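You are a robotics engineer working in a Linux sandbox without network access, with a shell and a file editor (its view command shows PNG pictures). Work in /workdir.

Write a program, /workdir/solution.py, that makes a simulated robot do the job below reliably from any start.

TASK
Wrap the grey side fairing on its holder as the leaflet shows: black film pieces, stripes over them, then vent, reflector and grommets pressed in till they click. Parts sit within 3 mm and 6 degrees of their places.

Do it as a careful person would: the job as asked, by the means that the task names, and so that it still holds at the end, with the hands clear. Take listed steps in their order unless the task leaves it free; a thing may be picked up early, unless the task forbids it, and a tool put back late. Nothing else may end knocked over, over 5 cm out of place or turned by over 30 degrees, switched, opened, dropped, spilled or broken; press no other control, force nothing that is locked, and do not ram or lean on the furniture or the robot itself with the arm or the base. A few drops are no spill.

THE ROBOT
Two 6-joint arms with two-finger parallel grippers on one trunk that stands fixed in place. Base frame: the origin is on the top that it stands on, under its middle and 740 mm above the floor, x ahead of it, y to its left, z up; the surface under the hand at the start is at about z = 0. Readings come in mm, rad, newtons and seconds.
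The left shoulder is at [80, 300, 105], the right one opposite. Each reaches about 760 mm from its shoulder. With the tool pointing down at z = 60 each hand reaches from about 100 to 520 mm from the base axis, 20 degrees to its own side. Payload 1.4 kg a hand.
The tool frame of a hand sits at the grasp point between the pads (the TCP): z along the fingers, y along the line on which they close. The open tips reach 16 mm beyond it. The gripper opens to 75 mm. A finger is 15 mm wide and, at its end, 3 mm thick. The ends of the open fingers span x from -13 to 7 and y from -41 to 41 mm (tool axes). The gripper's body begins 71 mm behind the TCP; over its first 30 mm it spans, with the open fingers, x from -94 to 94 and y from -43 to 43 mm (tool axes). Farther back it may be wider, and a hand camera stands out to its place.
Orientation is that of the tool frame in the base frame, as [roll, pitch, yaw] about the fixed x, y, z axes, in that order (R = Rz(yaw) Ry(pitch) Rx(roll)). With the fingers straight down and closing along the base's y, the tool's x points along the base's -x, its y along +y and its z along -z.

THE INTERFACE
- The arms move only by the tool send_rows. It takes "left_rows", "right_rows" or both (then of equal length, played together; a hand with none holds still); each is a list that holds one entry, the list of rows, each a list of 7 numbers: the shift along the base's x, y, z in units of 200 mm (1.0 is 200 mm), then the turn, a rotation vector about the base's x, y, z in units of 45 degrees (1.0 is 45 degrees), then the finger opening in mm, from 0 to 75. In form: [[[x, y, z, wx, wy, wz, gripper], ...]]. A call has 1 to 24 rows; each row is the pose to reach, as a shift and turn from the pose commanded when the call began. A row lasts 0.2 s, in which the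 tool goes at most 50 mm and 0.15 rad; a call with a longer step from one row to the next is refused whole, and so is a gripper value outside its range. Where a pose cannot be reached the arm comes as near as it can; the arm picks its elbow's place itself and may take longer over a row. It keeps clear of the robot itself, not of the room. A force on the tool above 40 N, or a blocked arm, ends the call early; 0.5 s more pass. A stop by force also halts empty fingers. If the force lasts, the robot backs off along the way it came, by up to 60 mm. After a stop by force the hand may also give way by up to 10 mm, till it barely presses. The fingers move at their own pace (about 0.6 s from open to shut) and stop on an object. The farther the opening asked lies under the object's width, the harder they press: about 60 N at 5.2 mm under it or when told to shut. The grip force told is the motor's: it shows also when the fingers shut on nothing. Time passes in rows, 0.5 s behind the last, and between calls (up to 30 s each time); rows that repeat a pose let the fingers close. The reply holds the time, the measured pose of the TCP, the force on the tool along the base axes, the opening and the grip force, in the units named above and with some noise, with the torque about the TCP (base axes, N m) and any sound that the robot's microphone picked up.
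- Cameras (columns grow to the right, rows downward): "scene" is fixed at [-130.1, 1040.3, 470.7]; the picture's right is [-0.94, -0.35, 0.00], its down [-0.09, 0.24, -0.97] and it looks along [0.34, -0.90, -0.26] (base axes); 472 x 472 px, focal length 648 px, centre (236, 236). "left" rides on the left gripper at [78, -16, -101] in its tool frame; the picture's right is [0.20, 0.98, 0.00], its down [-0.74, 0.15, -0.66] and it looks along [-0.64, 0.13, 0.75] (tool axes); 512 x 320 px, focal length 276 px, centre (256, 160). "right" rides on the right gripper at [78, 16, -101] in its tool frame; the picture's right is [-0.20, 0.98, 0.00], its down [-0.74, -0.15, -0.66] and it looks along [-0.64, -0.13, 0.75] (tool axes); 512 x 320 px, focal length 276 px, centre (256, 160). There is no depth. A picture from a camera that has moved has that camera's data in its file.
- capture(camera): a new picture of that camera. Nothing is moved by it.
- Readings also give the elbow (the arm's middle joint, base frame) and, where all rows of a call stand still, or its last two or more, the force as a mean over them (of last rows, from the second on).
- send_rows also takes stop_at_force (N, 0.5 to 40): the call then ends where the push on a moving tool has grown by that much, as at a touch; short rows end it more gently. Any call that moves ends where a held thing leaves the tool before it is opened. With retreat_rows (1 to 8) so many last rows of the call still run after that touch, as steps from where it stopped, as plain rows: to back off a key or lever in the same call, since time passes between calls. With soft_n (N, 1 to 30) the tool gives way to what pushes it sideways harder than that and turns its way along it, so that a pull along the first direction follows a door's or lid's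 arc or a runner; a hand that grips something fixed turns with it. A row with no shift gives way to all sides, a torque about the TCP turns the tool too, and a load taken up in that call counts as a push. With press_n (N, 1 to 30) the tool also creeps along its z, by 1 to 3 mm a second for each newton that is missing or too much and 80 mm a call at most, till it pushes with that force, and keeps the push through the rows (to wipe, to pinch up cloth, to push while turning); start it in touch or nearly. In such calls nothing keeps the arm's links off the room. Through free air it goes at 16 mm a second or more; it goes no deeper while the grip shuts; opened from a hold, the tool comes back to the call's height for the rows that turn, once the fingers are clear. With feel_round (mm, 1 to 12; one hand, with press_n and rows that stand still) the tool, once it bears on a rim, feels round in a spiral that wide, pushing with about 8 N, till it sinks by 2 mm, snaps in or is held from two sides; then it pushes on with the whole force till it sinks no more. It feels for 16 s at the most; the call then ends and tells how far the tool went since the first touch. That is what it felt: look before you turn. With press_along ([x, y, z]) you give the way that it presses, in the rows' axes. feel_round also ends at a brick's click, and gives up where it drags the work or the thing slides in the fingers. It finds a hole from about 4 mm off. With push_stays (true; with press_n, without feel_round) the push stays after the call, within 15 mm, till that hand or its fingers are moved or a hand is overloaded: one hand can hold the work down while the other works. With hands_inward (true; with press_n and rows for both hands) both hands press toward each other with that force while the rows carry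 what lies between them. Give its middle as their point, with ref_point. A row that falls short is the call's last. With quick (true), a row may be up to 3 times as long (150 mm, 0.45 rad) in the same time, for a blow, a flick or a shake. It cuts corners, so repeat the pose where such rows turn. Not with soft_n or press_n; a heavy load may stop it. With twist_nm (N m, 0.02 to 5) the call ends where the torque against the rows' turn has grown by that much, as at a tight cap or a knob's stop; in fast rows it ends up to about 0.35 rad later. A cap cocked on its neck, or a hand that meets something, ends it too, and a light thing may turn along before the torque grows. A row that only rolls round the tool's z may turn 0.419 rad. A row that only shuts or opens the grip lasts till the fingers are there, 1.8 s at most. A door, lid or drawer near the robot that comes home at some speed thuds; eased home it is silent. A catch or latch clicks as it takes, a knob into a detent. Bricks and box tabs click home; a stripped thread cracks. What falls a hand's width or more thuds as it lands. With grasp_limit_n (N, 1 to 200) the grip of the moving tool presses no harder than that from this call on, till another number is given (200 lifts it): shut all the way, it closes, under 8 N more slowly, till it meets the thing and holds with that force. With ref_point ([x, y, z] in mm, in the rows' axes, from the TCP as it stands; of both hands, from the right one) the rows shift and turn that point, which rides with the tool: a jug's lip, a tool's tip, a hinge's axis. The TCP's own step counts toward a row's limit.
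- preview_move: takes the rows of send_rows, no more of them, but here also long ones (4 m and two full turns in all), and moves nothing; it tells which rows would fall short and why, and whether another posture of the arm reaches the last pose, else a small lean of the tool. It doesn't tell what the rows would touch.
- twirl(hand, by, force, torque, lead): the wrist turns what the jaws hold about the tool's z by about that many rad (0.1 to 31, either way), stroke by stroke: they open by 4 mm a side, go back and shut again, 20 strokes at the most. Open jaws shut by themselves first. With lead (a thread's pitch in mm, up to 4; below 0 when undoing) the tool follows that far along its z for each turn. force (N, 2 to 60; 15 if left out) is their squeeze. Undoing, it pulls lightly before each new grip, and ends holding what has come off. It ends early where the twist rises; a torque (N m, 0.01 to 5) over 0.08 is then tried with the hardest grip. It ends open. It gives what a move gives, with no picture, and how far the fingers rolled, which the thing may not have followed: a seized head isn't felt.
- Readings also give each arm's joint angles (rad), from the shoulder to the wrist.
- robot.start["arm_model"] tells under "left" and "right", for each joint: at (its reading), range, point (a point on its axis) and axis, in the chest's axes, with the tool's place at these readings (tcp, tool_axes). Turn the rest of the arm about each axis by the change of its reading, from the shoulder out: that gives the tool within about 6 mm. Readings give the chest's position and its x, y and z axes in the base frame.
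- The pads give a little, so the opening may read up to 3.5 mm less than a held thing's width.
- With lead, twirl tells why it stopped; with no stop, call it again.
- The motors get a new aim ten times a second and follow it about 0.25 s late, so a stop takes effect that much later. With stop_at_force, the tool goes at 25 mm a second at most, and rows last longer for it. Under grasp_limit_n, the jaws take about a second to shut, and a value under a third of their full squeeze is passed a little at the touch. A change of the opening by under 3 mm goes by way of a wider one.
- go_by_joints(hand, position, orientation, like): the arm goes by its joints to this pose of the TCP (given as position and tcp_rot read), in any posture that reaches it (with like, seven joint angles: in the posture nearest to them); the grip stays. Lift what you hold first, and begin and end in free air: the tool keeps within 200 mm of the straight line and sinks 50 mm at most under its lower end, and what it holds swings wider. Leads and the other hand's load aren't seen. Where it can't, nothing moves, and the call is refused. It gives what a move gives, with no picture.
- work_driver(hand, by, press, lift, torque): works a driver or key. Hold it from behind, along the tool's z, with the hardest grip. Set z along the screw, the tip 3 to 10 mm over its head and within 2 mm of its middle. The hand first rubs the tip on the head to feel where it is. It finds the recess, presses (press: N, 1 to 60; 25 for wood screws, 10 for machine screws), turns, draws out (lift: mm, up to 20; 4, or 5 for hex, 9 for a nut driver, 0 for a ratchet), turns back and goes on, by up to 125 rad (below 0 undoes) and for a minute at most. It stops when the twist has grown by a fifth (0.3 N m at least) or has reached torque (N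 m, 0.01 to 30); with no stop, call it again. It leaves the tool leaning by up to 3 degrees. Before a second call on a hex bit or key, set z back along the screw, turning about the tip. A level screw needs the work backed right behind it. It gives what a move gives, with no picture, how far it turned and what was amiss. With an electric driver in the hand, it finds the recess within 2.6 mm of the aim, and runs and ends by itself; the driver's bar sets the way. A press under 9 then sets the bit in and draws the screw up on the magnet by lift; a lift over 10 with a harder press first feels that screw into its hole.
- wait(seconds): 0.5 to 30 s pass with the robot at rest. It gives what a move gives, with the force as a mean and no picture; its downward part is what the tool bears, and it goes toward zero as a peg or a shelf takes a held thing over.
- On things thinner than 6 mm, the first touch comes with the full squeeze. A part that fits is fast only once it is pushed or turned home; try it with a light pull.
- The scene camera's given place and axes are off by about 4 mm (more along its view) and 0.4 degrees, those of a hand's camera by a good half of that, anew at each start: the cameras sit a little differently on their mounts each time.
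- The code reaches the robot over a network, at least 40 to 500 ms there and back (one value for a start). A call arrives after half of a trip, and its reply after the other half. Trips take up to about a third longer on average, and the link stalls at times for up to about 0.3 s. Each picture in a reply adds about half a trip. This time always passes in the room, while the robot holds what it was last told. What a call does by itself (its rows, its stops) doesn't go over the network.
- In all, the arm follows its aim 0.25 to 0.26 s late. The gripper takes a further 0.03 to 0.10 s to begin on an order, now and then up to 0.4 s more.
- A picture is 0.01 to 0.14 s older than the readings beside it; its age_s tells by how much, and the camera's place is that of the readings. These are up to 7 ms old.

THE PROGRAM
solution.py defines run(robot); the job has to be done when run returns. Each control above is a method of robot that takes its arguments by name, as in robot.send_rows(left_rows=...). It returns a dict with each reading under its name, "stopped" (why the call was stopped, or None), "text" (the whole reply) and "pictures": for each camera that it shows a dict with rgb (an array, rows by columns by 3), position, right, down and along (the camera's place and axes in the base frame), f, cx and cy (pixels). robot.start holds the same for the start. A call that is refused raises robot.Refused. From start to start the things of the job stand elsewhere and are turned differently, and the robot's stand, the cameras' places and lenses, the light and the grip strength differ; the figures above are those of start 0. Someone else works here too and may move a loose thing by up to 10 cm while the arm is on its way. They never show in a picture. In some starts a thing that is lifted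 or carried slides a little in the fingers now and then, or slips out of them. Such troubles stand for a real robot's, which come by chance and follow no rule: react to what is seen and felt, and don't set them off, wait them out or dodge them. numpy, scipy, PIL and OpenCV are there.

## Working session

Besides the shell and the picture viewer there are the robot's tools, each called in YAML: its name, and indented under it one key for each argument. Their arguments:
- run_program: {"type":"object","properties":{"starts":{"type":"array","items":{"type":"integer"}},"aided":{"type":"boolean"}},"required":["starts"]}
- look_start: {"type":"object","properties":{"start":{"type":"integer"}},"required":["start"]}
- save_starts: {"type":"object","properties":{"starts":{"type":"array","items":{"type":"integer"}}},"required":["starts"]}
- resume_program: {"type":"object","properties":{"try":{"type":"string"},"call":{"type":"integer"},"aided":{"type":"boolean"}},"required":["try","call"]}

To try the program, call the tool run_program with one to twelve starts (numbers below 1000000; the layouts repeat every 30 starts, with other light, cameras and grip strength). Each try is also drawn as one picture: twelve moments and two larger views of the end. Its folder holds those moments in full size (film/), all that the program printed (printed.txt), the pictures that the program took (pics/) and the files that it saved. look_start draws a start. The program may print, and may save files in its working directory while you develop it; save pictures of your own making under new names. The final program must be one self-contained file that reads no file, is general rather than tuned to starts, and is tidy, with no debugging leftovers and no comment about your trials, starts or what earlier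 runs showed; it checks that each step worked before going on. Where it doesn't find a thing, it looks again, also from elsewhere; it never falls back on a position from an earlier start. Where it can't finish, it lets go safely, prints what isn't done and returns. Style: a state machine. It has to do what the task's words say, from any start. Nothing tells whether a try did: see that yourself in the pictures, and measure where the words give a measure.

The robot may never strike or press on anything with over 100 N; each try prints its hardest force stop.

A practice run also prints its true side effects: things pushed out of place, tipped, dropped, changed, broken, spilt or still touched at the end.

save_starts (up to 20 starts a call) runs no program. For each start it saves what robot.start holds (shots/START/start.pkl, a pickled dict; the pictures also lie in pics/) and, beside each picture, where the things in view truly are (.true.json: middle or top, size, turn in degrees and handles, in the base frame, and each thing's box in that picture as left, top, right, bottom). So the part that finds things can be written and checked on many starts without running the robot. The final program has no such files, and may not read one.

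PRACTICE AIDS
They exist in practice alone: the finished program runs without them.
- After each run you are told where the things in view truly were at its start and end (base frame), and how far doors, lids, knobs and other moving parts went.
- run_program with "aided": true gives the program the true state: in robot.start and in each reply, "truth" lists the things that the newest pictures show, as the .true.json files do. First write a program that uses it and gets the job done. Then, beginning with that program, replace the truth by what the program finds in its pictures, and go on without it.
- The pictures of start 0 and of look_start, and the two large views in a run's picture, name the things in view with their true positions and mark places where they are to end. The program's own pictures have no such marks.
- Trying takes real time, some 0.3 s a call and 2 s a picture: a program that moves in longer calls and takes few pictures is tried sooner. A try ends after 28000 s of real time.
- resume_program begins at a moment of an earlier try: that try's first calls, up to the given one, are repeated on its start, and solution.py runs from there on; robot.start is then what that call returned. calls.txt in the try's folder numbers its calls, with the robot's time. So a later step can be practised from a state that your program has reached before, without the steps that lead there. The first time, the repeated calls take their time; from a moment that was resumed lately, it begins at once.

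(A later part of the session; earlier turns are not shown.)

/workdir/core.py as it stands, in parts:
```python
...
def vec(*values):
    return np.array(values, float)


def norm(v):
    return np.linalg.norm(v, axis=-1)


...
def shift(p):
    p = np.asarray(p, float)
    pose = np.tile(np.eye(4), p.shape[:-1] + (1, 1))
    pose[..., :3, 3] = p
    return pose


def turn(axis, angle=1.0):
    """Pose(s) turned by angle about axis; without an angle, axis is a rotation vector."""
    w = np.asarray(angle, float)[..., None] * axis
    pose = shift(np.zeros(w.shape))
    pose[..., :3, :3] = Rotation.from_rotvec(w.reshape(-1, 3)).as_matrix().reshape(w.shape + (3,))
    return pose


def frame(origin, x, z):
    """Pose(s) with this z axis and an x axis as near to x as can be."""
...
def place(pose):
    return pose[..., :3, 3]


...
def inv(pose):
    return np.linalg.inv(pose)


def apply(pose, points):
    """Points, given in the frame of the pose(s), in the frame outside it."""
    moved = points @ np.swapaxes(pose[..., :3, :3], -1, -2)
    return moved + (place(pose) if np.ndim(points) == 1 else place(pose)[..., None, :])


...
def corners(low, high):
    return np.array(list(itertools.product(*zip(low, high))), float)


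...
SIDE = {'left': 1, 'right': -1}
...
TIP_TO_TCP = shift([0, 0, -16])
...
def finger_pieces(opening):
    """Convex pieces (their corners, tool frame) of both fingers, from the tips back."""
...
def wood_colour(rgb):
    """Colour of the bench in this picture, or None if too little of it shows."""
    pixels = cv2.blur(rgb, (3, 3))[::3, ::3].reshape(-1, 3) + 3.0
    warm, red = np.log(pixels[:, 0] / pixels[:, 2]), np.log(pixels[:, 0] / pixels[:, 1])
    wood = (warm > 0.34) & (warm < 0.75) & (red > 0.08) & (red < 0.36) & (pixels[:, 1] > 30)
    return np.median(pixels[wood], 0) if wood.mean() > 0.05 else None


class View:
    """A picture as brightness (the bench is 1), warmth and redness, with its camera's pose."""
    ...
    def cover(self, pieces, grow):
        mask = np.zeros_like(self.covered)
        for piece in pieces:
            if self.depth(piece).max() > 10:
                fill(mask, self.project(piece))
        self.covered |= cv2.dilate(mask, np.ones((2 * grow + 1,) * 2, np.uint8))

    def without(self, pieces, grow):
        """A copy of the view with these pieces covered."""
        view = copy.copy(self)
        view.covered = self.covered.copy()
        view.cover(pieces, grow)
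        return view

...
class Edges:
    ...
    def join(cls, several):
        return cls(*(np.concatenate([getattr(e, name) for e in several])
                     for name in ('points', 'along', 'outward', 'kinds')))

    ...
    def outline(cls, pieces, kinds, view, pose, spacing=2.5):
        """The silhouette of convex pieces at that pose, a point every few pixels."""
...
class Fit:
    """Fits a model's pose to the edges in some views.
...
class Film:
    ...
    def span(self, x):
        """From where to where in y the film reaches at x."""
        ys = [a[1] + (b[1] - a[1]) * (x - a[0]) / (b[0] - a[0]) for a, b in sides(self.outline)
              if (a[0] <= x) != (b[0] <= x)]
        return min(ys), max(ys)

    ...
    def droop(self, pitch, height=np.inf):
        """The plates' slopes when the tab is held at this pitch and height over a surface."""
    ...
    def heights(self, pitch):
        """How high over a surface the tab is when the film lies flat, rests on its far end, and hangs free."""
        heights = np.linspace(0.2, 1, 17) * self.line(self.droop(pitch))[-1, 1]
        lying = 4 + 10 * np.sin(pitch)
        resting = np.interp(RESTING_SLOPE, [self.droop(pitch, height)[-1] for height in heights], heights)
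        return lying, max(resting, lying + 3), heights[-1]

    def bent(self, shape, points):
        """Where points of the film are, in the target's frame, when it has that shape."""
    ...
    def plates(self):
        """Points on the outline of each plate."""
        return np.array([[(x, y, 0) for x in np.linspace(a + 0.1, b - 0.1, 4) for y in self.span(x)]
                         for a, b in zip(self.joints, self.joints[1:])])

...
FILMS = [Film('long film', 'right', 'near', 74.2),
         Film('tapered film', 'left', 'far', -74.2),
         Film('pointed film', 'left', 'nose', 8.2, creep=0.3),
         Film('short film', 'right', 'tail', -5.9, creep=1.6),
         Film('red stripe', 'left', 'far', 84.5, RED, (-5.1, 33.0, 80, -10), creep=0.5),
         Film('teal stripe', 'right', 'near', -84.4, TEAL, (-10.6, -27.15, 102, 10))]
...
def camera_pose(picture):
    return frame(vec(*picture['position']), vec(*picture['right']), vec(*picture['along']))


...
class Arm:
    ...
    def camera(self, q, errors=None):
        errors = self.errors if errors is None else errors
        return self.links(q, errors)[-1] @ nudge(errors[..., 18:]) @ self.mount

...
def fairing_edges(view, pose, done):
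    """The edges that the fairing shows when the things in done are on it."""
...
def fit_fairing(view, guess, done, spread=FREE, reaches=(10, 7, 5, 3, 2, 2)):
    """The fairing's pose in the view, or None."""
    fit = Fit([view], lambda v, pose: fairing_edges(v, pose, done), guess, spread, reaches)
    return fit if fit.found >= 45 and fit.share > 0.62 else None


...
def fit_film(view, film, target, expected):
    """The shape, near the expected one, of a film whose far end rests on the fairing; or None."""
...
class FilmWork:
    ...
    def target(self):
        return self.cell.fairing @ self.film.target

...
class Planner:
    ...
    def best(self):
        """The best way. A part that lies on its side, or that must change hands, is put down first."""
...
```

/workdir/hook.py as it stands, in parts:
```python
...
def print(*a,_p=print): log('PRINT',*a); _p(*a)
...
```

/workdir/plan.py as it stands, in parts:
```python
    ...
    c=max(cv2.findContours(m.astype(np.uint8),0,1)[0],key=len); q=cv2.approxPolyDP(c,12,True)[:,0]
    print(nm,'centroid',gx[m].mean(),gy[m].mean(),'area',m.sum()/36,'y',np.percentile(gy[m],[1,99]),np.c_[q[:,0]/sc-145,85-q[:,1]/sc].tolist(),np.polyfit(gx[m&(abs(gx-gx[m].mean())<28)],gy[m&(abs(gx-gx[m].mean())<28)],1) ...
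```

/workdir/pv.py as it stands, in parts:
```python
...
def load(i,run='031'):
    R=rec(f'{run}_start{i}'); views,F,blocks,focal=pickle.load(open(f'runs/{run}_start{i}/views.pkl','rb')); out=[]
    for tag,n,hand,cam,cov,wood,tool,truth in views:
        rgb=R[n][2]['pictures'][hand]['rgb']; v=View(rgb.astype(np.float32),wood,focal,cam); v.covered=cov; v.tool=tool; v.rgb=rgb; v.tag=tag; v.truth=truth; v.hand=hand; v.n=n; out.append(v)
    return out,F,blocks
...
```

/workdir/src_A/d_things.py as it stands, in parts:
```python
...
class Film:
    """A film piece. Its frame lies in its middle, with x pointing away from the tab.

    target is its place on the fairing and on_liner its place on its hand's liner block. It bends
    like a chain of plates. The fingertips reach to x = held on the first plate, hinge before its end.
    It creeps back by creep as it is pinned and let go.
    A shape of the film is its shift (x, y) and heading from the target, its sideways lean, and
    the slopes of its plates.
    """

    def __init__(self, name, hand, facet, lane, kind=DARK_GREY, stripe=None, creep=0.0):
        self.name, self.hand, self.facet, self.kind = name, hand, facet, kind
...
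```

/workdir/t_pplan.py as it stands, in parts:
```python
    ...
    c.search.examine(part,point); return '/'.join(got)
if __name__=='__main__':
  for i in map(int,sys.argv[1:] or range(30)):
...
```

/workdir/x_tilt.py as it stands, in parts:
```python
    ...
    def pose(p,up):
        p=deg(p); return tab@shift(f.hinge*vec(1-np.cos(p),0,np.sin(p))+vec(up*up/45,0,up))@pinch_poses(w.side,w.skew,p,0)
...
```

```bash
cd /workdir && cat > meas.py <<'EOF'
"""meas.py RUN_PREFIX start:fx,fy ... : measures each film in its check picture, independent of the arm calibration"""
import sys,glob,json,re,cv2,numpy as np,core as c
from multiprocessing import Pool
MOUNT={}
def mount(hand):
    if hand not in MOUNT:
        s=c.SIDE[hand]; MOUNT[hand]=c.TIP_TO_TCP@c.frame(c.vec(78,-16*s,-101),c.vec(0.2*s,0.98,0),c.vec(-0.64,0.13*s,0.75))
    return MOUNT[hand]
def view(f):
    j=json.load(open(f[:-3]+'json')); rgb=cv2.imread(f)[...,::-1].astype(np.float32); w=c.wood_colour(rgb)
    v=c.View(rgb,c.WOOD*np.median(rgb) if w is None else w,j['f'],c.camera_pose(j)); hand='left' if 'left' in f[-10:] else 'right'
    tool=v.camera@c.inv(mount(hand)); v.cover([c.apply(tool,p) for p in c.finger_pieces(75)+[c.corners(*c.GRIPPER_BODY)]],9); return v
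def checks(d):
    fs=sorted(f for f in glob.glob(d+'/pics/*.png') if 'scene' not in f); n=[int(f.split('/')[-1].split('_')[0]) for f in fs]
    calls=[i for i in range(1,len(fs)) if n[i]>70 and n[i]-n[i-1]>=12]; out=[]; k=0
    for i in calls:
        if k<6 and fs[i].endswith(('left' if c.FILMS[k].hand=='right' else 'right')+'.png') and fs[i-1][-8:]==fs[i][-8:] and fs[i-3][-8:]==fs[i][-8:] and n[i-1]-n[i-3]<=7: out.append(fs[i]); k+=1
    return out
def one(a):
    d,fx,fy=a; out=[]; done={}
    for film,f in zip(c.FILMS,checks(d)):
        v=view(f); best=None; cur={**done,film.name:film.target}
        def edges(v,pose):
            e=c.fairing_edges(v,pose,cur); near=np.zeros(len(e),bool)
            for g in c.FILMS[:4]:
                if g.name in cur:
                    p=c.apply(c.inv(g.target),e.points); near|=(abs(p[:,2])<0.3)&(np.array([cv2.pointPolygonTest(g.outline[:,:2].astype(np.float32),tuple(map(float,q[:2])),True) for q in p])>-0.3)
            return e[~near]
        for dx in (-20,-10,0,10,20):
            for dy in (-20,-10,0,10,20):
                fit=c.Fit([v],lambda v,p:c.fairing_edges(v,p,cur),c.shift([fx+dx,fy+dy,0])@c.turn(c.Z,-np.pi/2),c.FREE,(16,12,10,7,5,3,2))
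                if best is None or fit.found>best.found: best=fit
        fit=c.Fit([v],edges,best.pose,2*c.NEARLY_KNOWN,(3,2,2))
        sh=c.fit_film(v,film,fit.pose@film.target,np.zeros(3+len(film.joints)))
        done[film.name]=film.target
        if sh is None: out.append(f'{film.name[:5]} none {f[-13:-4]}'); continue
        done[film.name]=film.target@c.shift([*sh[:2],0])@c.turn(c.Z,sh[2])
        out.append(f'{film.name[:5]} {sh[0]:+.1f},{sh[1]:+.1f} {np.degrees(sh[2]):+.1f}d t{np.degrees(sh[4]):+.0f} ({fit.share:.2f})#{f.split("/")[-1][:3]}')
    return d[-4:]+' '+' | '.join(out)
if __name__=='__main__':
    jobs=[(f'/workdir/runs/{sys.argv[1]}_start{a.split(":")[0]}',*map(float,a.split(':')[1].split(','))) for a in sys.argv[2:]]
    with Pool(2) as p:
        for r in p.imap(one,jobs): print(r,flush=True)
EOF
time OMP_NUM_THREADS=1 python3 meas.py 070 1050:268,-191 1051:318,59 1052:318,-41 1053:318,-41 1054:318,-41 1055:318,-91 1056:318,-41 1057:318,-241 1058:318,-91 1059:318,59 1060:318,-91 1061:318,-41
```

```text
1050 long  -1.3,-0.3 -0.9d t+0 (0.81)#155 | taper -0.2,-0.2 +0.6d t-0 (0.71)#252 | point +1.0,+1.5 -0.3d t-1 (0.80)#318 | short +0.7,+0.5 +1.1d t-1 (0.80)#385 | red s +0.4,+0.5 +0.5d t+1 (0.73)#439 | teal  +0.1,+0.2 +0.5d t+1 (0.88)#496
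1051 long  -0.9,-0.6 -1.2d t+0 (0.82)#163 | taper +1.4,-0.5 +1.0d t-0 (0.72)#245 | point +0.3,-0.4 +0.3d t-1 (0.86)#307 | short -1.2,+0.8 +2.0d t-0 (0.88)#377 | red s +1.1,-0.0 -0.2d t+0 (0.72)#428 | teal  +0.1,+0.5 +0.7d t+1 (0.90)#482
1052 long  +2.3,+1.0 -0.7d t+0 (0.78)#155 | taper +6.4,-0.5 +1.5d t+0 (0.63)#240 | point +0.6,+0.0 +0.3d t-1 (0.88)#308 | short -0.5,-0.3 +1.0d t-1 (0.80)#376 | red s -0.7,+0.4 -0.6d t+1 (0.80)#432 | teal  +0.2,+0.3 -0.2d t+1 (0.83)#488
1053 long  +0.2,+0.1 -0.3d t+0 (0.84)#169 | taper +5.6,-0.4 +1.4d t+0 (0.63)#256 | point -0.1,-0.2 -0.3d t-1 (0.90)#320 | short +1.2,+0.3 +0.3d t-1 (0.82)#384 | red s -0.6,+0.1 -0.1d t+1 (0.76)#441 | teal  -0.4,+0.4 -0.5d t+1 (0.86)#500
1054 long  -3.0,+0.2 -0.8d t+0 (0.81)#152 | taper +1.4,-1.2 +1.1d t-0 (0.74)#235 | point -0.5,-0.8 +1.4d t-0 (0.86)#308 | short -1.4,+0.6 +3.6d t-2 (0.83)#377 | red s -0.1,-0.0 -0.0d t+1 (0.80)#438 | teal  +0.6,+1.0 +0.4d t+1 (0.90)#494
1055 long  +2.3,-0.2 +0.6d t+0 (0.86)#158 | taper +0.9,-0.7 +0.6d t-0 (0.74)#248 | point -0.9,-1.3 +1.8d t+0 (0.80)#313 | short +0.1,-1.2 +1.2d t-1 (0.80)#376 | red s -0.2,+0.8 -0.0d t+1 (0.74)#431 | teal  +0.5,+0.8 +0.2d t+0 (0.93)#487
1056 long  -0.0,+1.1 +0.0d t+0 (0.88)#162 | taper -0.0,-1.1 +1.2d t-0 (0.67)#245 | point -0.1,-1.5 +1.5d t+0 (0.85)#312 | short -0.2,-0.2 +0.8d t-0 (0.79)#378 | red s -0.6,+0.4 -0.0d t+1 (0.76)#441 | teal  +0.1,-0.7 +0.2d t+0 (0.83)#494
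1057 long  +0.9,-0.6 +0.0d t+0 (0.80)#159 | taper +1.4,-0.2 +1.1d t-0 (0.63)#238 | point +0.0,-0.1 +0.2d t-1 (0.86)#307 | short +0.0,-0.1 -0.1d t-0 (0.80)#394 | red s -1.6,-0.1 -0.4d t+1 (0.64)#451 | teal  -0.1,-0.2 -0.5d t+1 (0.80)#507
1058 long  +0.3,+0.4 -0.6d t+0 (0.82)#155 | taper -0.3,+0.2 +1.3d t-0 (0.77)#235 | point +0.5,-0.4 -0.0d t-1 (0.86)#301 | short +0.6,+0.9 +1.2d t-1 (0.80)#364 | red s -0.2,-0.7 +0.5d t+1 (0.78)#419 | teal  +0.1,+1.2 +0.1d t+1 (0.91)#477
1059 long  -0.8,-0.4 -0.7d t-0 (0.81)#165 | taper -0.3,+1.6 +1.2d t+0 (0.54)#262 | point +0.9,-0.9 +0.8d t-1 (0.81)#334 | short +0.4,+0.6 +0.4d t-1 (0.76)#399 | red s -0.4,-0.6 +0.0d t+1 (0.82)#455 | teal  -0.7,-0.7 +0.5d t+1 (0.90)#508
1060 long  +0.4,+0.5 -0.2d t+0 (0.82)#156 | taper +3.7,-0.3 +2.3d t+0 (0.61)#235 | point +0.8,-0.8 +1.1d t-1 (0.88)#300 | short -0.9,+1.6 -0.9d t-0 (0.80)#368 | red s -0.6,+0.5 -0.6d t+0 (0.81)#422 | teal  +0.4,+0.4 -0.4d t+0 (0.90)#475
1061 long  -0.9,-0.0 +0.1d t+0 (0.82)#172 | taper +0.5,+0.0 +1.8d t-0 (0.75)#249 | point -0.1,-0.2 +0.1d t-1 (0.92)#312 | short -0.9,+1.1 +1.6d t-1 (0.80)#388 | red s -0.5,+0.2 +0.4d t+1 (0.76)#443 | teal  -0.2,-0.3 +0.4d t+0 (0.83)#500
real	0m43.449s
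user	1m25.238s
sys	0m0.150s
```

```bash
cd /workdir && cat > t_mid.py <<'EOF'
import json,glob,numpy as np,core as c,collections
D=collections.defaultdict(list)
for d in sorted(glob.glob('shots/*')):
    th={}
    for f in glob.glob(d+'/pics/*.true.json'):
        for t in json.load(open(f))['things']: th[(t['name'],tuple(t['centre']))]=t
    th=list(th.values()); blocks=[t for t in th if t['name']=='liner block']
    for film in c.FILMS:
        for t in th:
            if t['name'].startswith(film.name.split()[0]) and ('film' in t['name'] or 'stripe' in t['name']) and blocks:
                b=min(blocks,key=lambda b:np.linalg.norm(np.subtract(b['centre'],t['centre'])))
                if np.linalg.norm(np.subtract(b['centre'],t['centre']))>130: continue
                B=c.shift(b['centre'])@c.turn(c.Z,np.radians(b['yaw']+90))
                D[film.name].append(c.apply(c.inv(B),np.array(t['centre']))[:2]-film.on_liner[:2,3])
for k,v in D.items():
    film=[f for f in c.FILMS if f.name==k][0]; o=film.outline[:,:2]; x,y=o.T; x1,y1=np.roll(o,-1,0).T; a=x*y1-x1*y
    print(k,len(v),np.mean(v,0).round(2),np.std(v,0).round(2),'centroid',(np.array([((x+x1)*a).sum(),((y+y1)*a).sum()])/(3*a.sum())).round(1),'vertex mean',o.mean(0).round(1))
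EOF
python3 t_mid.py; sed -n 1,43p src/d_things.py; grep -h FINAL runs/06[0-9]_*/log.txt runs/05[5-9]_*/log.txt | grep long | cut -c1-160 | head -50
```

```text
long film 27 [ 0.04 -1.08] [0.65 0.58] centroid [-1.6 -0.9] vertex mean [ 3.1 -0.3]
tapered film 30 [-1.28 -1.32] [1.21 1.77] centroid [-3.5 -2.9] vertex mean [-8.3 -4.1]
pointed film 30 [ 2.49 -0.9 ] [1.8  1.23] centroid [5.8 2. ] vertex mean [10.1  3.3]
short film 27 [-0.79 -1.67] [1.12 0.79] centroid [-0.4  0.1] vertex mean [ 1. -2.]
red stripe 29 [ 0.02 -0.42] [0.54 0.54] centroid [0. 0.] vertex mean [0. 0.]
teal stripe 27 [-0.07  0.52] [0.63 0.42] centroid [0. 0.] vertex mean [0. 0.]
# ---------------------------------------------------------------------- shapes of the things

TOLERANCE, TURN_TOLERANCE = 3, deg(6)

# The fairing's frame: x from nose to tail, y away from the robot, z up from the bench.
TOP = np.array([(-58.6, -13.9, 42), (43.2, -13.9, 42), (43.2, 19.8, 42), (-58.6, 19.8, 42)])
RIM = np.array([(-136.2, 9.4, 25.0), (-95.9, -38.0, 33.8), (-86.4, -49.3, 30.0), (39.6, -57.1, 27.3),
                (74.8, -39.0, 33.5), (105.5, -23.2, 25.2), (95.2, 42.8, 28.0), (77.1, 45.2, 32.9),
                (-40.5, 61.1, 27.2), (-85.9, 36.5, 36.0)])
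FOOT = RIM[[0, 2, 3, 5, 6, 8]] * (1, 1, 0) + (0, 0, 13)
FACETS = {'near': np.vstack([TOP[0], RIM[1:5], TOP[1]]), 'tail': np.vstack([TOP[1], RIM[4:8], TOP[2]]),
          'far': np.vstack([TOP[2], RIM[7:], TOP[3]]), 'nose': np.vstack([TOP[3], RIM[9], RIM[:2], TOP[0]])}
SLOT = np.array([(-50.4, -3.2, 42), (7.5, -7.2, 42), (7.5, 12.7, 42), (-50.4, 8.7, 42)])
REFLECTOR_HOLE = vec(27.35, 2.77, 42)
LUG_HOLES = np.array([(29.4, 68.3, 24.1), (122.05, 10.5, 24.1), (-52.4, -68.0, 24.1)])
TRAY = np.array([(-1, -1, 0), (1, -1, 0), (1, 1, 0), (-1, 1, 0)]) * (148, 94, 0) + (0, 0, 20)


def plane_through(polygon):
    normal = unit(np.cross(polygon, np.roll(polygon, -1, 0)).sum(0))
    return np.r_[normal, normal @ polygon.mean(0)]


def wall(a, b):
    normal = unit(np.cross(b - a, Z))
    return np.r_[normal, normal @ a]


def inset(polygon, margin):
    walls = np.array([wall(a, b) for a, b in sides(polygon)])
    return np.array([np.r_[np.linalg.solve([u[:2], v[:2]], [u[3] - margin, v[3] - margin]), 0]
                     for u, v in zip(np.roll(walls, 1, 0), walls)])


FAIRING = Solid([plane_through(face) for face in (TOP, *FACETS.values())] + [wall(a, b) for a, b in sides(FOOT)])


# A film that juts out this far begins to hang down.
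BENDING_LENGTH = 48
# A film whose far end rests at this slope still slides; once it lies flat its glue clings.
RESTING_SLOPE = deg(11)


[129] FINAL long film x y deg [-0.68 -0.46  0.08] corner 2.4 col [0.1 0.1 0.1 0.  0.1 0.1 0.  0.1 0.1]
[128] FINAL long film x y deg [ 0.6  -0.73 -0.33] corner 1.6 col [ 0.1  0.1  0.2 -0.  -0.   0.  -0.   0.   0. ]
[135] FINAL long film x y deg [ 0.9   1.18 -0.51] corner 2.8 col [ 0.1  0.2  0.2 -0.   0.   0.  -0.   0.   0. ]
[149] FINAL long film x y deg [ 0.44  1.29 -0.09] corner 2.3 col [ 0.1  0.1  0.2 -0.   0.   0.1 -0.   0.   0.1]
[126] FINAL long film x y deg [ 0.58 -0.18  0.3 ] corner 1.0 col [0.1 0.1 0.2 0.  0.1 0.1 0.  0.  0.1]
[124] FINAL long film x y deg [-1.8  -0.34 -0.5 ] corner 2.5 col [0.1 0.2 0.2 0.  0.1 0.2 0.  0.1 0.1]
[134] FINAL long film x y deg [-0.67  0.15 -0.43] corner 1.9 col [0.2 0.2 0.2 0.  0.1 0.1 0.  0.  0.1]
[131] FINAL long film x y deg [-0.16  0.11 -0.81] corner 1.8 col [ 0.1  0.2  0.2 -0.   0.   0.1 -0.   0.   0.1]
[133] FINAL long film x y deg [ 0.75  0.27 -0.46] corner 1.6 col [0.1 0.2 0.2 0.  0.1 0.2 0.  0.1 0.2]
[134] FINAL long film x y deg [-0.28  0.15 -0.29] corner 2.2 col [ 0.1  0.1  0.1  0.   0.1  0.2 -0.   0.1  0.2]
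[130] FINAL long film x y deg [-0.05 -0.47 -0.89] corner 1.8 col [ 0.1  0.1  0.2 -0.   0.   0.1  0.   0.   0.1]
[133] FINAL long film x y deg [ 0.05  0.64 -0.71] corner 3.0 col [0.1 0.1 0.2 0.1 0.1 0.2 0.1 0.1 0.1]
[121] FINAL long film x y deg [ 0.92  0.95 -0.11] corner 1.9 col [ 0.1  0.1  0.2 -0.   0.   0.1 -0.   0.   0.1]
[256] FINAL long film x y deg [-0.35 -0.41 -0.69] corner 1.8 col [ 0.2  0.2  0.3 -0.   0.   0.1  0.   0.   0.1]
[254] FINAL long film x y deg [ 0.12 -0.19  0.04] corner 1.6 col [0.1 0.2 0.2 0.  0.  0.1 0.  0.  0.1]
[242] FINAL long film x y deg [-1.92 -0.64  0.04] corner 3.0 col [ 0.1  0.2  0.2 -0.   0.   0.  -0.   0.   0.1]
```

```bash
cd /workdir && cat > t_mid2.py <<'EOF'
import json,glob,numpy as np,core as c,collections
D=collections.defaultdict(list)
def rects(film,n):
    js=np.linspace(-.5,.5,n+1)*film.length; pts=[]
    for a,b in zip(js,js[1:]):
        xs=np.r_[a+1e-3,b-1e-3,[x for x in film.outline[:,0] if a+.01<x<b-.01]]; sp=np.array([film.span(x) for x in xs])
        pts+=[(x,y,0) for x in (a,b) for y in (sp.min(),sp.max())]
    return np.array(pts)
for d in sorted(glob.glob('shots/*')):
    th={}
    for f in glob.glob(d+'/pics/*.true.json'):
        for t in json.load(open(f))['things']: th[(t['name'],tuple(t['centre']))]=t
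    th=list(th.values()); blocks=[t for t in th if t['name']=='liner block']
    for film in c.FILMS:
        for t in th:
            if t['name'].startswith(film.name.split()[0]) and ('film' in t['name'] or 'stripe' in t['name']) and blocks:
                b=min(blocks,key=lambda b:np.linalg.norm(np.subtract(b['centre'],t['centre'])))
                if np.linalg.norm(np.subtract(b['centre'],t['centre']))>130: continue
                B=c.shift(np.multiply(b['centre'],(1,1,0)))@c.turn(c.Z,np.radians(b['yaw']+90))
                r=[]
                for o in (film.outline,rects(film,len(film.joints)-1)):
                    p=c.apply(B@film.on_liner,o); m=(p.min(0)+p.max(0))/2
                    r+=list(((np.array(t['centre'])-m)@B[:3,:3])[:2])
                D[film.name].append(r)
F=c.turn(c.Z,-np.pi/2)
for film in c.FILMS:
    v=D[film.name]; p=c.apply(F@film.target,film.outline); q=c.apply(F@film.target,rects(film,len(film.joints)-1)); m=c.apply(F,c.place(film.target))
    print(film.name,np.mean(v,0).round(2),np.std(v,0).round(2),'on fairing aabb-middle',((p.min(0)+p.max(0))/2-m).round(1),((q.min(0)+q.max(0))/2-m).round(1))
EOF
python3 t_mid2.py
```

```text
long film [ 0.11 -0.1   0.18 -0.21] [0.47 1.78 0.59 1.54] on fairing aabb-middle [-0.  0.  0.] [0. 0. 0.]
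tapered film [-1.12  0.58 -0.73  0.78] [1.18 1.25 1.01 1.36] on fairing aabb-middle [-0.  0.  0.] [-0.  0.  0.]
pointed film [ 1.2  -1.37  1.31 -1.91] [0.65 0.5  1.41 0.73] on fairing aabb-middle [-0.  0.  0.] [0. 0. 0.]
short film [-1.27 -1.72 -0.59 -1.55] [0.48 1.   1.19 0.98] on fairing aabb-middle [ 0.  0. -0.] [-0.  0. -0.]
red stripe [ 0.02 -0.42  0.02 -0.42] [0.54 0.54 0.54 0.54] on fairing aabb-middle [0. 0. 0.] [0. 0. 0.]
teal stripe [-0.07  0.52 -0.07  0.52] [0.63 0.42 0.63 0.42] on fairing aabb-middle [0. 0. 0.] [-0.  0.  0.]
```

```bash
cd /workdir && cat > meas2.py <<'EOF'
import sys,glob,numpy as np,core as c
from meas import view,checks
from multiprocessing import Pool
K=int(sys.argv[2])
def one(a):
    d,fx,fy=a; film=c.FILMS[K]; fs=sorted(f for f in glob.glob(d+'/pics/*.png') if 'scene' not in f); ch=checks(d)[K]; i=fs.index(ch); seq=[]
    while fs[i-1][-8:]==ch[-8:] and len(seq)<6: i-=1; seq.append(fs[i])
    done={f.name:f.target for f in c.FILMS[:K]}; pose=None; out=[]
    pitch=np.radians(37); L,R,H=film.heights(pitch)
    for f in seq:
        v=view(f); 
        if pose is None:
            b=v.without(c.apply(c.shift([fx,fy,0])@c.turn(c.Z,-np.pi/2)@film.target,film.outline*0.01),1); best=None
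            for dx in (-20,-10,0,10,20):
                for dy in (-20,-10,0,10,20):
                    fit=c.Fit([v],lambda v,p:c.fairing_edges(v,p,done),c.shift([fx+dx,fy+dy,0])@c.turn(c.Z,-np.pi/2),c.FREE,(16,12,10,7,5,3,2))
                    if best is None or fit.found>best.found: best=fit
            pose=best.pose
        res=[]
        for h in np.linspace(L,R,5):
            ex=np.r_[0,0,0,0,film.droop(pitch,h)]
            fit=c.fit_fairing(v.without(c.apply(pose@film.target,film.bent(ex,film.plates())),6),pose,done,2*c.NEARLY_KNOWN,(5,3,2,2))
            if fit is None: continue
            sh=c.fit_film(v,film,fit.pose@film.target,ex)
            if sh is not None: res.append((abs(film.bent(sh,film.hold)[2]-h),sh,h))
        if not res: out.append(f'#{f.split("/")[-1][:3]} none'); continue
        _,sh,h=min(res,key=lambda r:r[0]); t=film.bent(sh,film.hold)
        out.append(f'#{f.split("/")[-1][:3]} x{sh[0]:+.1f} y{sh[1]:+.1f} {np.degrees(sh[2]):+.1f}d tab({t[0]-film.held:+.1f},{t[2]:.0f}) sl {np.degrees(sh[4:]).round().astype(int).tolist()}')
    return d[-4:]+'\n   '+'\n   '.join(out[::-1])
if __name__=='__main__':
    jobs=[(f'/workdir/runs/{sys.argv[1]}_start{a.split(":")[0]}',*map(float,a.split(':')[1].split(','))) for a in sys.argv[3:]]
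    with Pool(2) as p:
        for r in p.imap(one,jobs): print(r,flush=True)
EOF
time OMP_NUM_THREADS=1 python3 meas2.py 070 0 1050:268,-191 1051:318,59 1052:318,-41 1053:318,-41 1054:318,-41 1055:318,-91 1056:318,-41 1057:318,-241 1058:318,-91 1059:318,59 1060:318,-91 1061:318,-41
```

```text
multiprocessing.pool.RemoteTraceback: 
"""
Traceback (most recent call last):
  File "/workdir/meas2.py", line 13, in one
    b=v.without(c.apply(c.shift([fx,fy,0])@c.turn(c.Z,-np.pi/2)@film.target,film.outline*0.01),1); best=None
  File "/workdir/core.py", line 329, in without
    view.cover(pieces, grow)
    ~~~~~~~~~~^^^^^^^^^^^^^^
  File "/workdir/core.py", line 322, in cover
    fill(mask, self.project(piece))
    ~~~~^^^^^^^^^^^^^^^^^^^^^^^^^^^
  File "/workdir/core.py", line 271, in fill
    cv2.fillConvexPoly(image, cv2.convexHull(points), value, cv2.LINE_8, 3)
                              ~~~~~~~~~~~~~~^^^^^^^^
cv2.error: OpenCV(4.12.0) /io/opencv/modules/imgproc/src/convhull.cpp:143: error: (-215:Assertion failed) total >= 0 && (depth == CV_32F || depth == CV_32S) in function 'convexHull'

"""

The above exception was the direct cause of the following exception:

Traceback (most recent call last):
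  File "/workdir/meas2.py", line 33, in <module>
    for r in p.imap(one,jobs): print(r,flush=True)
             ~~~~~~^^^^^^^^^^
cv2.error: OpenCV(4.12.0) /io/opencv/modules/imgproc/src/convhull.cpp:143: error: (-215:Assertion failed) total >= 0 && (depth == CV_32F || depth == CV_32S) in function 'convexHull'


real	0m0.937s
user	0m1.289s
sys	0m0.081s
```

```bash
cd /workdir && sed -i 's/b=v.without(.*,1); best=None/best=None/' meas2.py && time OMP_NUM_THREADS=1 python3 meas2.py 070 0 1050:268,-191 1051:318,59 1052:318,-41 1053:318,-41 1054:318,-41 1055:318,-91 1056:318,-41 1057:318,-241 1058:318,-91 1059:318,59 1060:318,-91 1061:318,-41
```

```text
1050
   #105 x-1.9 y-3.7 +2.6d tab(+14.0,51) sl [37, 43, 37, 25, 11, 1, 0]
   #107 x-0.9 y-3.8 +1.6d tab(+15.1,52) sl [37, 43, 38, 26, 12, 1, 0]
   #109 x-0.5 y+4.8 -5.4d tab(+39.2,92) sl [37, 55, 59, 51, 36, 23, 13]
   #112 x-1.0 y-1.0 -0.9d tab(+6.9,31) sl [37, 32, 25, 8, 0, -1, 0]
   #114 x-1.4 y-1.0 -1.0d tab(+1.2,11) sl [37, 12, 1, 0, 0, 0, 0]
   #116 x-1.2 y-0.9 -1.0d tab(+1.4,10) sl [37, 13, 0, -1, 0, -1, -1]
1051
   #112 x+0.4 y-0.6 -0.3d tab(+7.9,31) sl [37, 32, 21, 8, 0, 0, 0]
   #114 x-1.4 y-1.8 -0.3d tab(+6.1,31) sl [37, 32, 21, 9, 1, 0, 0]
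   #117 x-0.9 y-1.4 -0.2d tab(+1.5,10) sl [37, 11, 0, 0, 0, 0, 0]
   #119 x-1.0 y-0.9 -0.8d tab(+1.4,10) sl [37, 11, 1, 0, 0, 0, 0]
   #121 x-1.6 y+0.5 -2.2d tab(+37.9,92) sl [37, 55, 57, 51, 39, 24, 11]
   #123 x-1.5 y+0.6 -2.3d tab(+38.0,92) sl [37, 55, 57, 51, 38, 24, 11]
1052
   #104 x-1.3 y-2.1 +0.2d tab(+6.2,31) sl [37, 32, 21, 9, 0, 0, 0]
   #107 x+2.0 y+0.1 -0.1d tab(+9.5,31) sl [37, 32, 21, 9, 0, 0, 0]
   #109 x+2.3 y+0.1 +0.1d tab(+4.7,10) sl [37, 10, 0, 0, 0, 0, 0]
   #111 x+2.7 y+0.6 -0.1d tab(+5.0,10) sl [37, 11, 1, 0, 0, 0, 0]
   #114 x+2.0 y+1.2 -1.1d tab(+18.4,51) sl [37, 44, 38, 25, 9, 0, -1]
   #116 x+2.1 y+0.9 -0.7d tab(+4.6,10) sl [37, 12, 0, -1, -1, -1, -1]
1053
   #116 x+1.5 y-3.4 +3.0d tab(+17.8,52) sl [37, 44, 38, 26, 11, 1, -1]
   #118 x+0.8 y-4.1 +2.9d tab(+16.9,52) sl [37, 43, 38, 25, 12, 1, -1]
   #121 x+0.1 y-3.0 +2.9d tab(+2.5,10) sl [37, 11, 1, 0, 0, -1, 0]
   #123 x+0.3 y-1.6 +1.2d tab(+2.7,10) sl [37, 11, 1, 0, 0, -1, -1]
   #125 x+0.5 y+1.9 -2.4d tab(+27.6,72) sl [37, 51, 49, 38, 25, 11, 0]
   #127 x-0.5 y+3.1 -3.4d tab(+39.0,92) sl [37, 55, 57, 50, 38, 25, 12]
1054
   #099 x-2.3 y-0.7 -0.1d tab(+13.7,51) sl [37, 43, 37, 25, 10, 1, 0]
   #101 x-2.5 y-1.3 +0.6d tab(-0.1,10) sl [37, 11, 0, 0, 0, 0, 0]
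   #104 x-3.5 y-0.8 +0.0d tab(+3.9,31) sl [37, 32, 21, 9, 1, 0, 0]
   #106 x-3.8 y+0.6 -1.4d tab(+23.5,72) sl [37, 51, 50, 40, 25, 10, 0]
   #109 x-3.9 y+0.2 -1.1d tab(+12.5,51) sl [37, 44, 38, 25, 10, 0, -1]
   #111 x-3.0 y+0.3 -1.0d tab(+24.3,72) sl [37, 51, 50, 40, 25, 10, 0]
1055
   #105 x+0.4 y-0.5 +1.2d tab(+7.9,31) sl [37, 32, 21, 8, 0, 0, 0]
   #107 x+2.2 y-1.3 +1.0d tab(+9.7,31) sl [37, 32, 21, 9, 0, 0, 0]
   #109 x+2.6 y-1.0 +0.9d tab(+5.0,10) sl [37, 11, 0, 0, 0, 0, 0]
   #112 x+2.8 y-0.7 +0.7d tab(+5.1,10) sl [37, 11, 0, 0, 0, 0, 0]
   #114 x+2.4 y-0.0 -0.1d tab(+29.8,72) sl [37, 51, 50, 40, 25, 9, 0]
   #116 x+2.3 y-0.1 +0.0d tab(+29.7,72) sl [37, 51, 50, 40, 25, 9, 0]
1056
   #111 x-0.4 y-0.8 +1.5d tab(+2.0,10) sl [37, 11, 0, 0, 0, 0, 0]
   #113 x-0.4 y-0.5 +1.4d tab(+2.0,10) sl [37, 11, 0, 0, 0, 0, 0]
   #116 x-0.6 y+2.4 -1.0d tab(+38.8,92) sl [37, 55, 57, 51, 38, 24, 11]
   #118 x-0.8 y+2.3 -1.0d tab(+38.2,92) sl [37, 55, 56, 50, 38, 24, 11]
   #120 x-0.3 y+1.1 -0.2d tab(+27.1,72) sl [37, 51, 50, 40, 25, 10, 0]
   #122 x-0.1 y+1.4 -0.4d tab(+27.3,72) sl [37, 51, 50, 40, 25, 9, 0]
1057
   #104 x+0.1 y-5.0 +4.8d tab(+7.8,31) sl [37, 32, 22, 10, 0, 0, 0]
   #106 x+0.8 y-4.6 +3.1d tab(+16.8,52) sl [37, 42, 38, 26, 12, 1, 0]
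   #109 x+1.2 y+4.5 -4.4d tab(+40.8,93) sl [37, 56, 59, 50, 36, 23, 14]
   #111 x+0.8 y-1.9 +1.0d tab(+3.2,10) sl [37, 11, 1, 0, 0, -1, -1]
   #113 x+0.4 y-0.3 -0.9d tab(+7.9,29) sl [37, 33, 20, 5, 1, 0, 0]
   #115 x+1.1 y+3.4 -3.6d tab(+40.2,93) sl [37, 55, 56, 48, 37, 26, 13]
1058
   #103 x+0.1 y-0.1 -0.1d tab(+2.5,10) sl [37, 11, 0, 0, 0, 0, 0]
   #106 x+0.2 y-0.5 -0.1d tab(+7.7,31) sl [37, 32, 21, 9, 0, 0, 0]
   #108 x+0.2 y+1.2 -1.3d tab(+39.3,92) sl [37, 55, 57, 51, 39, 24, 11]
   #111 x+0.6 y+0.1 -0.4d tab(+3.0,10) sl [37, 11, 1, 0, 0, 0, 0]
   #113 x+0.3 y+0.5 -0.8d tab(+27.7,72) sl [37, 51, 50, 40, 25, 10, 0]
   #115 x+0.3 y+0.5 -0.8d tab(+27.6,72) sl [37, 51, 50, 40, 25, 10, 0]
1059
   #114 x-1.3 y-1.3 -0.2d tab(+14.9,51) sl [37, 44, 38, 25, 11, 1, 0]
   #116 x-0.7 y-1.2 -0.3d tab(+6.8,31) sl [37, 32, 21, 9, 0, 0, 0]
   #119 x-1.2 y-1.3 -0.6d tab(+6.3,31) sl [37, 32, 21, 9, 1, 0, 0]
   #121 x-1.4 y+1.0 -2.6d tab(+37.6,92) sl [37, 55, 57, 50, 38, 24, 11]
   #123 x-1.5 y+1.0 -2.5d tab(+37.8,92) sl [37, 55, 57, 51, 38, 24, 12]
   #125 x-1.1 y-0.7 -1.1d tab(+1.5,10) sl [37, 13, 0, -1, -1, -1, -1]
1060
   #103 x+0.0 y+0.2 +0.6d tab(+2.4,10) sl [37, 11, 0, 0, 0, 0, 0]
   #105 x+0.5 y-0.3 +0.2d tab(+2.9,10) sl [37, 11, 0, 0, 0, 0, 0]
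   #108 x+0.7 y-0.2 +0.1d tab(+3.0,10) sl [37, 10, 0, 0, 0, 0, 0]
   #110 x+0.7 y+0.4 -0.3d tab(+28.1,72) sl [37, 51, 50, 40, 25, 9, 0]
   #112 x+0.7 y+0.3 -0.4d tab(+28.1,72) sl [37, 51, 50, 40, 25, 9, 0]
   #114 x+0.5 y+0.2 -0.3d tab(+3.0,10) sl [37, 12, 1, 0, 0, 0, -1]
1061
   #122 x-0.9 y-0.6 +0.8d tab(+15.1,51) sl [37, 44, 38, 25, 10, 1, -1]
   #124 x-0.8 y-0.8 +0.8d tab(+15.3,51) sl [37, 44, 38, 25, 10, 1, 0]
   #126 x-1.0 y-0.8 +1.0d tab(+1.3,10) sl [37, 10, 0, 0, 0, 0, 0]
   #128 x-1.7 y+0.1 -0.2d tab(+6.3,31) sl [37, 34, 22, 7, 0, -1, -1]
   #131 x-1.3 y+0.2 -0.2d tab(+15.0,51) sl [37, 44, 38, 25, 10, 0, -1]
   #133 x-1.5 y+0.6 -0.6d tab(+37.2,92) sl [37, 55, 56, 50, 38, 24, 11]
real	1m15.180s
user	2m26.256s
sys	0m0.169s
```

```bash
cd /workdir && for d in runs/063_start*; do echo $d; awk '/STATE lower long/{p=1} /STATE pin long/{p=0} p||/FINAL long/' $d/log.txt | grep -E "meas|FINAL" | cut -c1-170; done | head -120; grep -n "meas" hook.py; cat x_short.py
```

```text
runs/063_start1022
[129] FINAL long film x y deg [-0.68 -0.46  0.08] corner 2.4 col [0.1 0.1 0.1 0.  0.1 0.1 0.  0.1 0.1]
runs/063_start1023
[128] FINAL long film x y deg [ 0.6  -0.73 -0.33] corner 1.6 col [ 0.1  0.1  0.2 -0.  -0.   0.  -0.   0.   0. ]
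runs/063_start1027
[135] FINAL long film x y deg [ 0.9   1.18 -0.51] corner 2.8 col [ 0.1  0.2  0.2 -0.   0.   0.  -0.   0.   0. ]
runs/063_start1028
[149] FINAL long film x y deg [ 0.44  1.29 -0.09] corner 2.3 col [ 0.1  0.1  0.2 -0.   0.   0.1 -0.   0.   0.1]
runs/063_start1029
[126] FINAL long film x y deg [ 0.58 -0.18  0.3 ] corner 1.0 col [0.1 0.1 0.2 0.  0.1 0.1 0.  0.  0.1]
runs/063_start1033
[124] FINAL long film x y deg [-1.8  -0.34 -0.5 ] corner 2.5 col [0.1 0.2 0.2 0.  0.1 0.2 0.  0.1 0.1]
runs/063_start1041
[134] FINAL long film x y deg [-0.67  0.15 -0.43] corner 1.9 col [0.2 0.2 0.2 0.  0.1 0.1 0.  0.  0.1]
runs/063_start1043
[131] FINAL long film x y deg [-0.16  0.11 -0.81] corner 1.8 col [ 0.1  0.2  0.2 -0.   0.   0.1 -0.   0.   0.1]
runs/063_start1045
[133] FINAL long film x y deg [ 0.75  0.27 -0.46] corner 1.6 col [0.1 0.2 0.2 0.  0.1 0.2 0.  0.1 0.2]
runs/063_start1046
[134] FINAL long film x y deg [-0.28  0.15 -0.29] corner 2.2 col [ 0.1  0.1  0.1  0.   0.1  0.2 -0.   0.1  0.2]
runs/063_start1047
[130] FINAL long film x y deg [-0.05 -0.47 -0.89] corner 1.8 col [ 0.1  0.1  0.2 -0.   0.   0.1  0.   0.   0.1]
runs/063_start1049
[133] FINAL long film x y deg [ 0.05  0.64 -0.71] corner 3.0 col [0.1 0.1 0.2 0.1 0.1 0.2 0.1 0.1 0.1]
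66:def _meas(r,s,v,ex):
67:    if not r: log('measure FAILED'); return
70:    log('meas S%.2f r%d'%(s.share,s.looks),'tip %5.1f %5.1f'%tuple(ta[:2]),'tab %5.1f %5.1f %5.1f'%tuple(tb),'hd %4.1f'%np.degrees(s.shape[2]),'sl %2.0f'%np.degrees(s.shape[-1]),'off',s.offset.round(1),'skew %.0f'%np.degrees(s.skew),'F' if s.fairing is not s.cell.fairing else '-')
71:watch(FilmWork,'measure',_meas)
LIMITS[:]=[8,300]
def tilt(arm):
    return [t.get('tilt',t.get('tilt_deg',0)) for t in arm.reply.get('truth') or [] if 'short' in t['name'] and 'film' in t['name']]
_ease=FilmWork.ease
def _eases(n):
    def ease(s):
        s.holder.snap(); log('RES before',tilt(s.holder))
        for k in range(n):
            _ease(s); s.holder.snap(); log('RES eased',tilt(s.holder))
    return ease
watch(FilmWork,'measure',lambda r,s,v,e: log('RES tilt',tilt(s.holder)))
watch(FilmWork,'carry',lambda r,s: log('RES carried',tilt(s.holder)))
@dev
def run(robot):
    global SPACING
    job=make_job(robot); v=variant()%2
    SPACING=24
    FilmWork.ease=_eases(1+v)
    job.queue[1:]=[job.queue[4]]
    drive(job)
```

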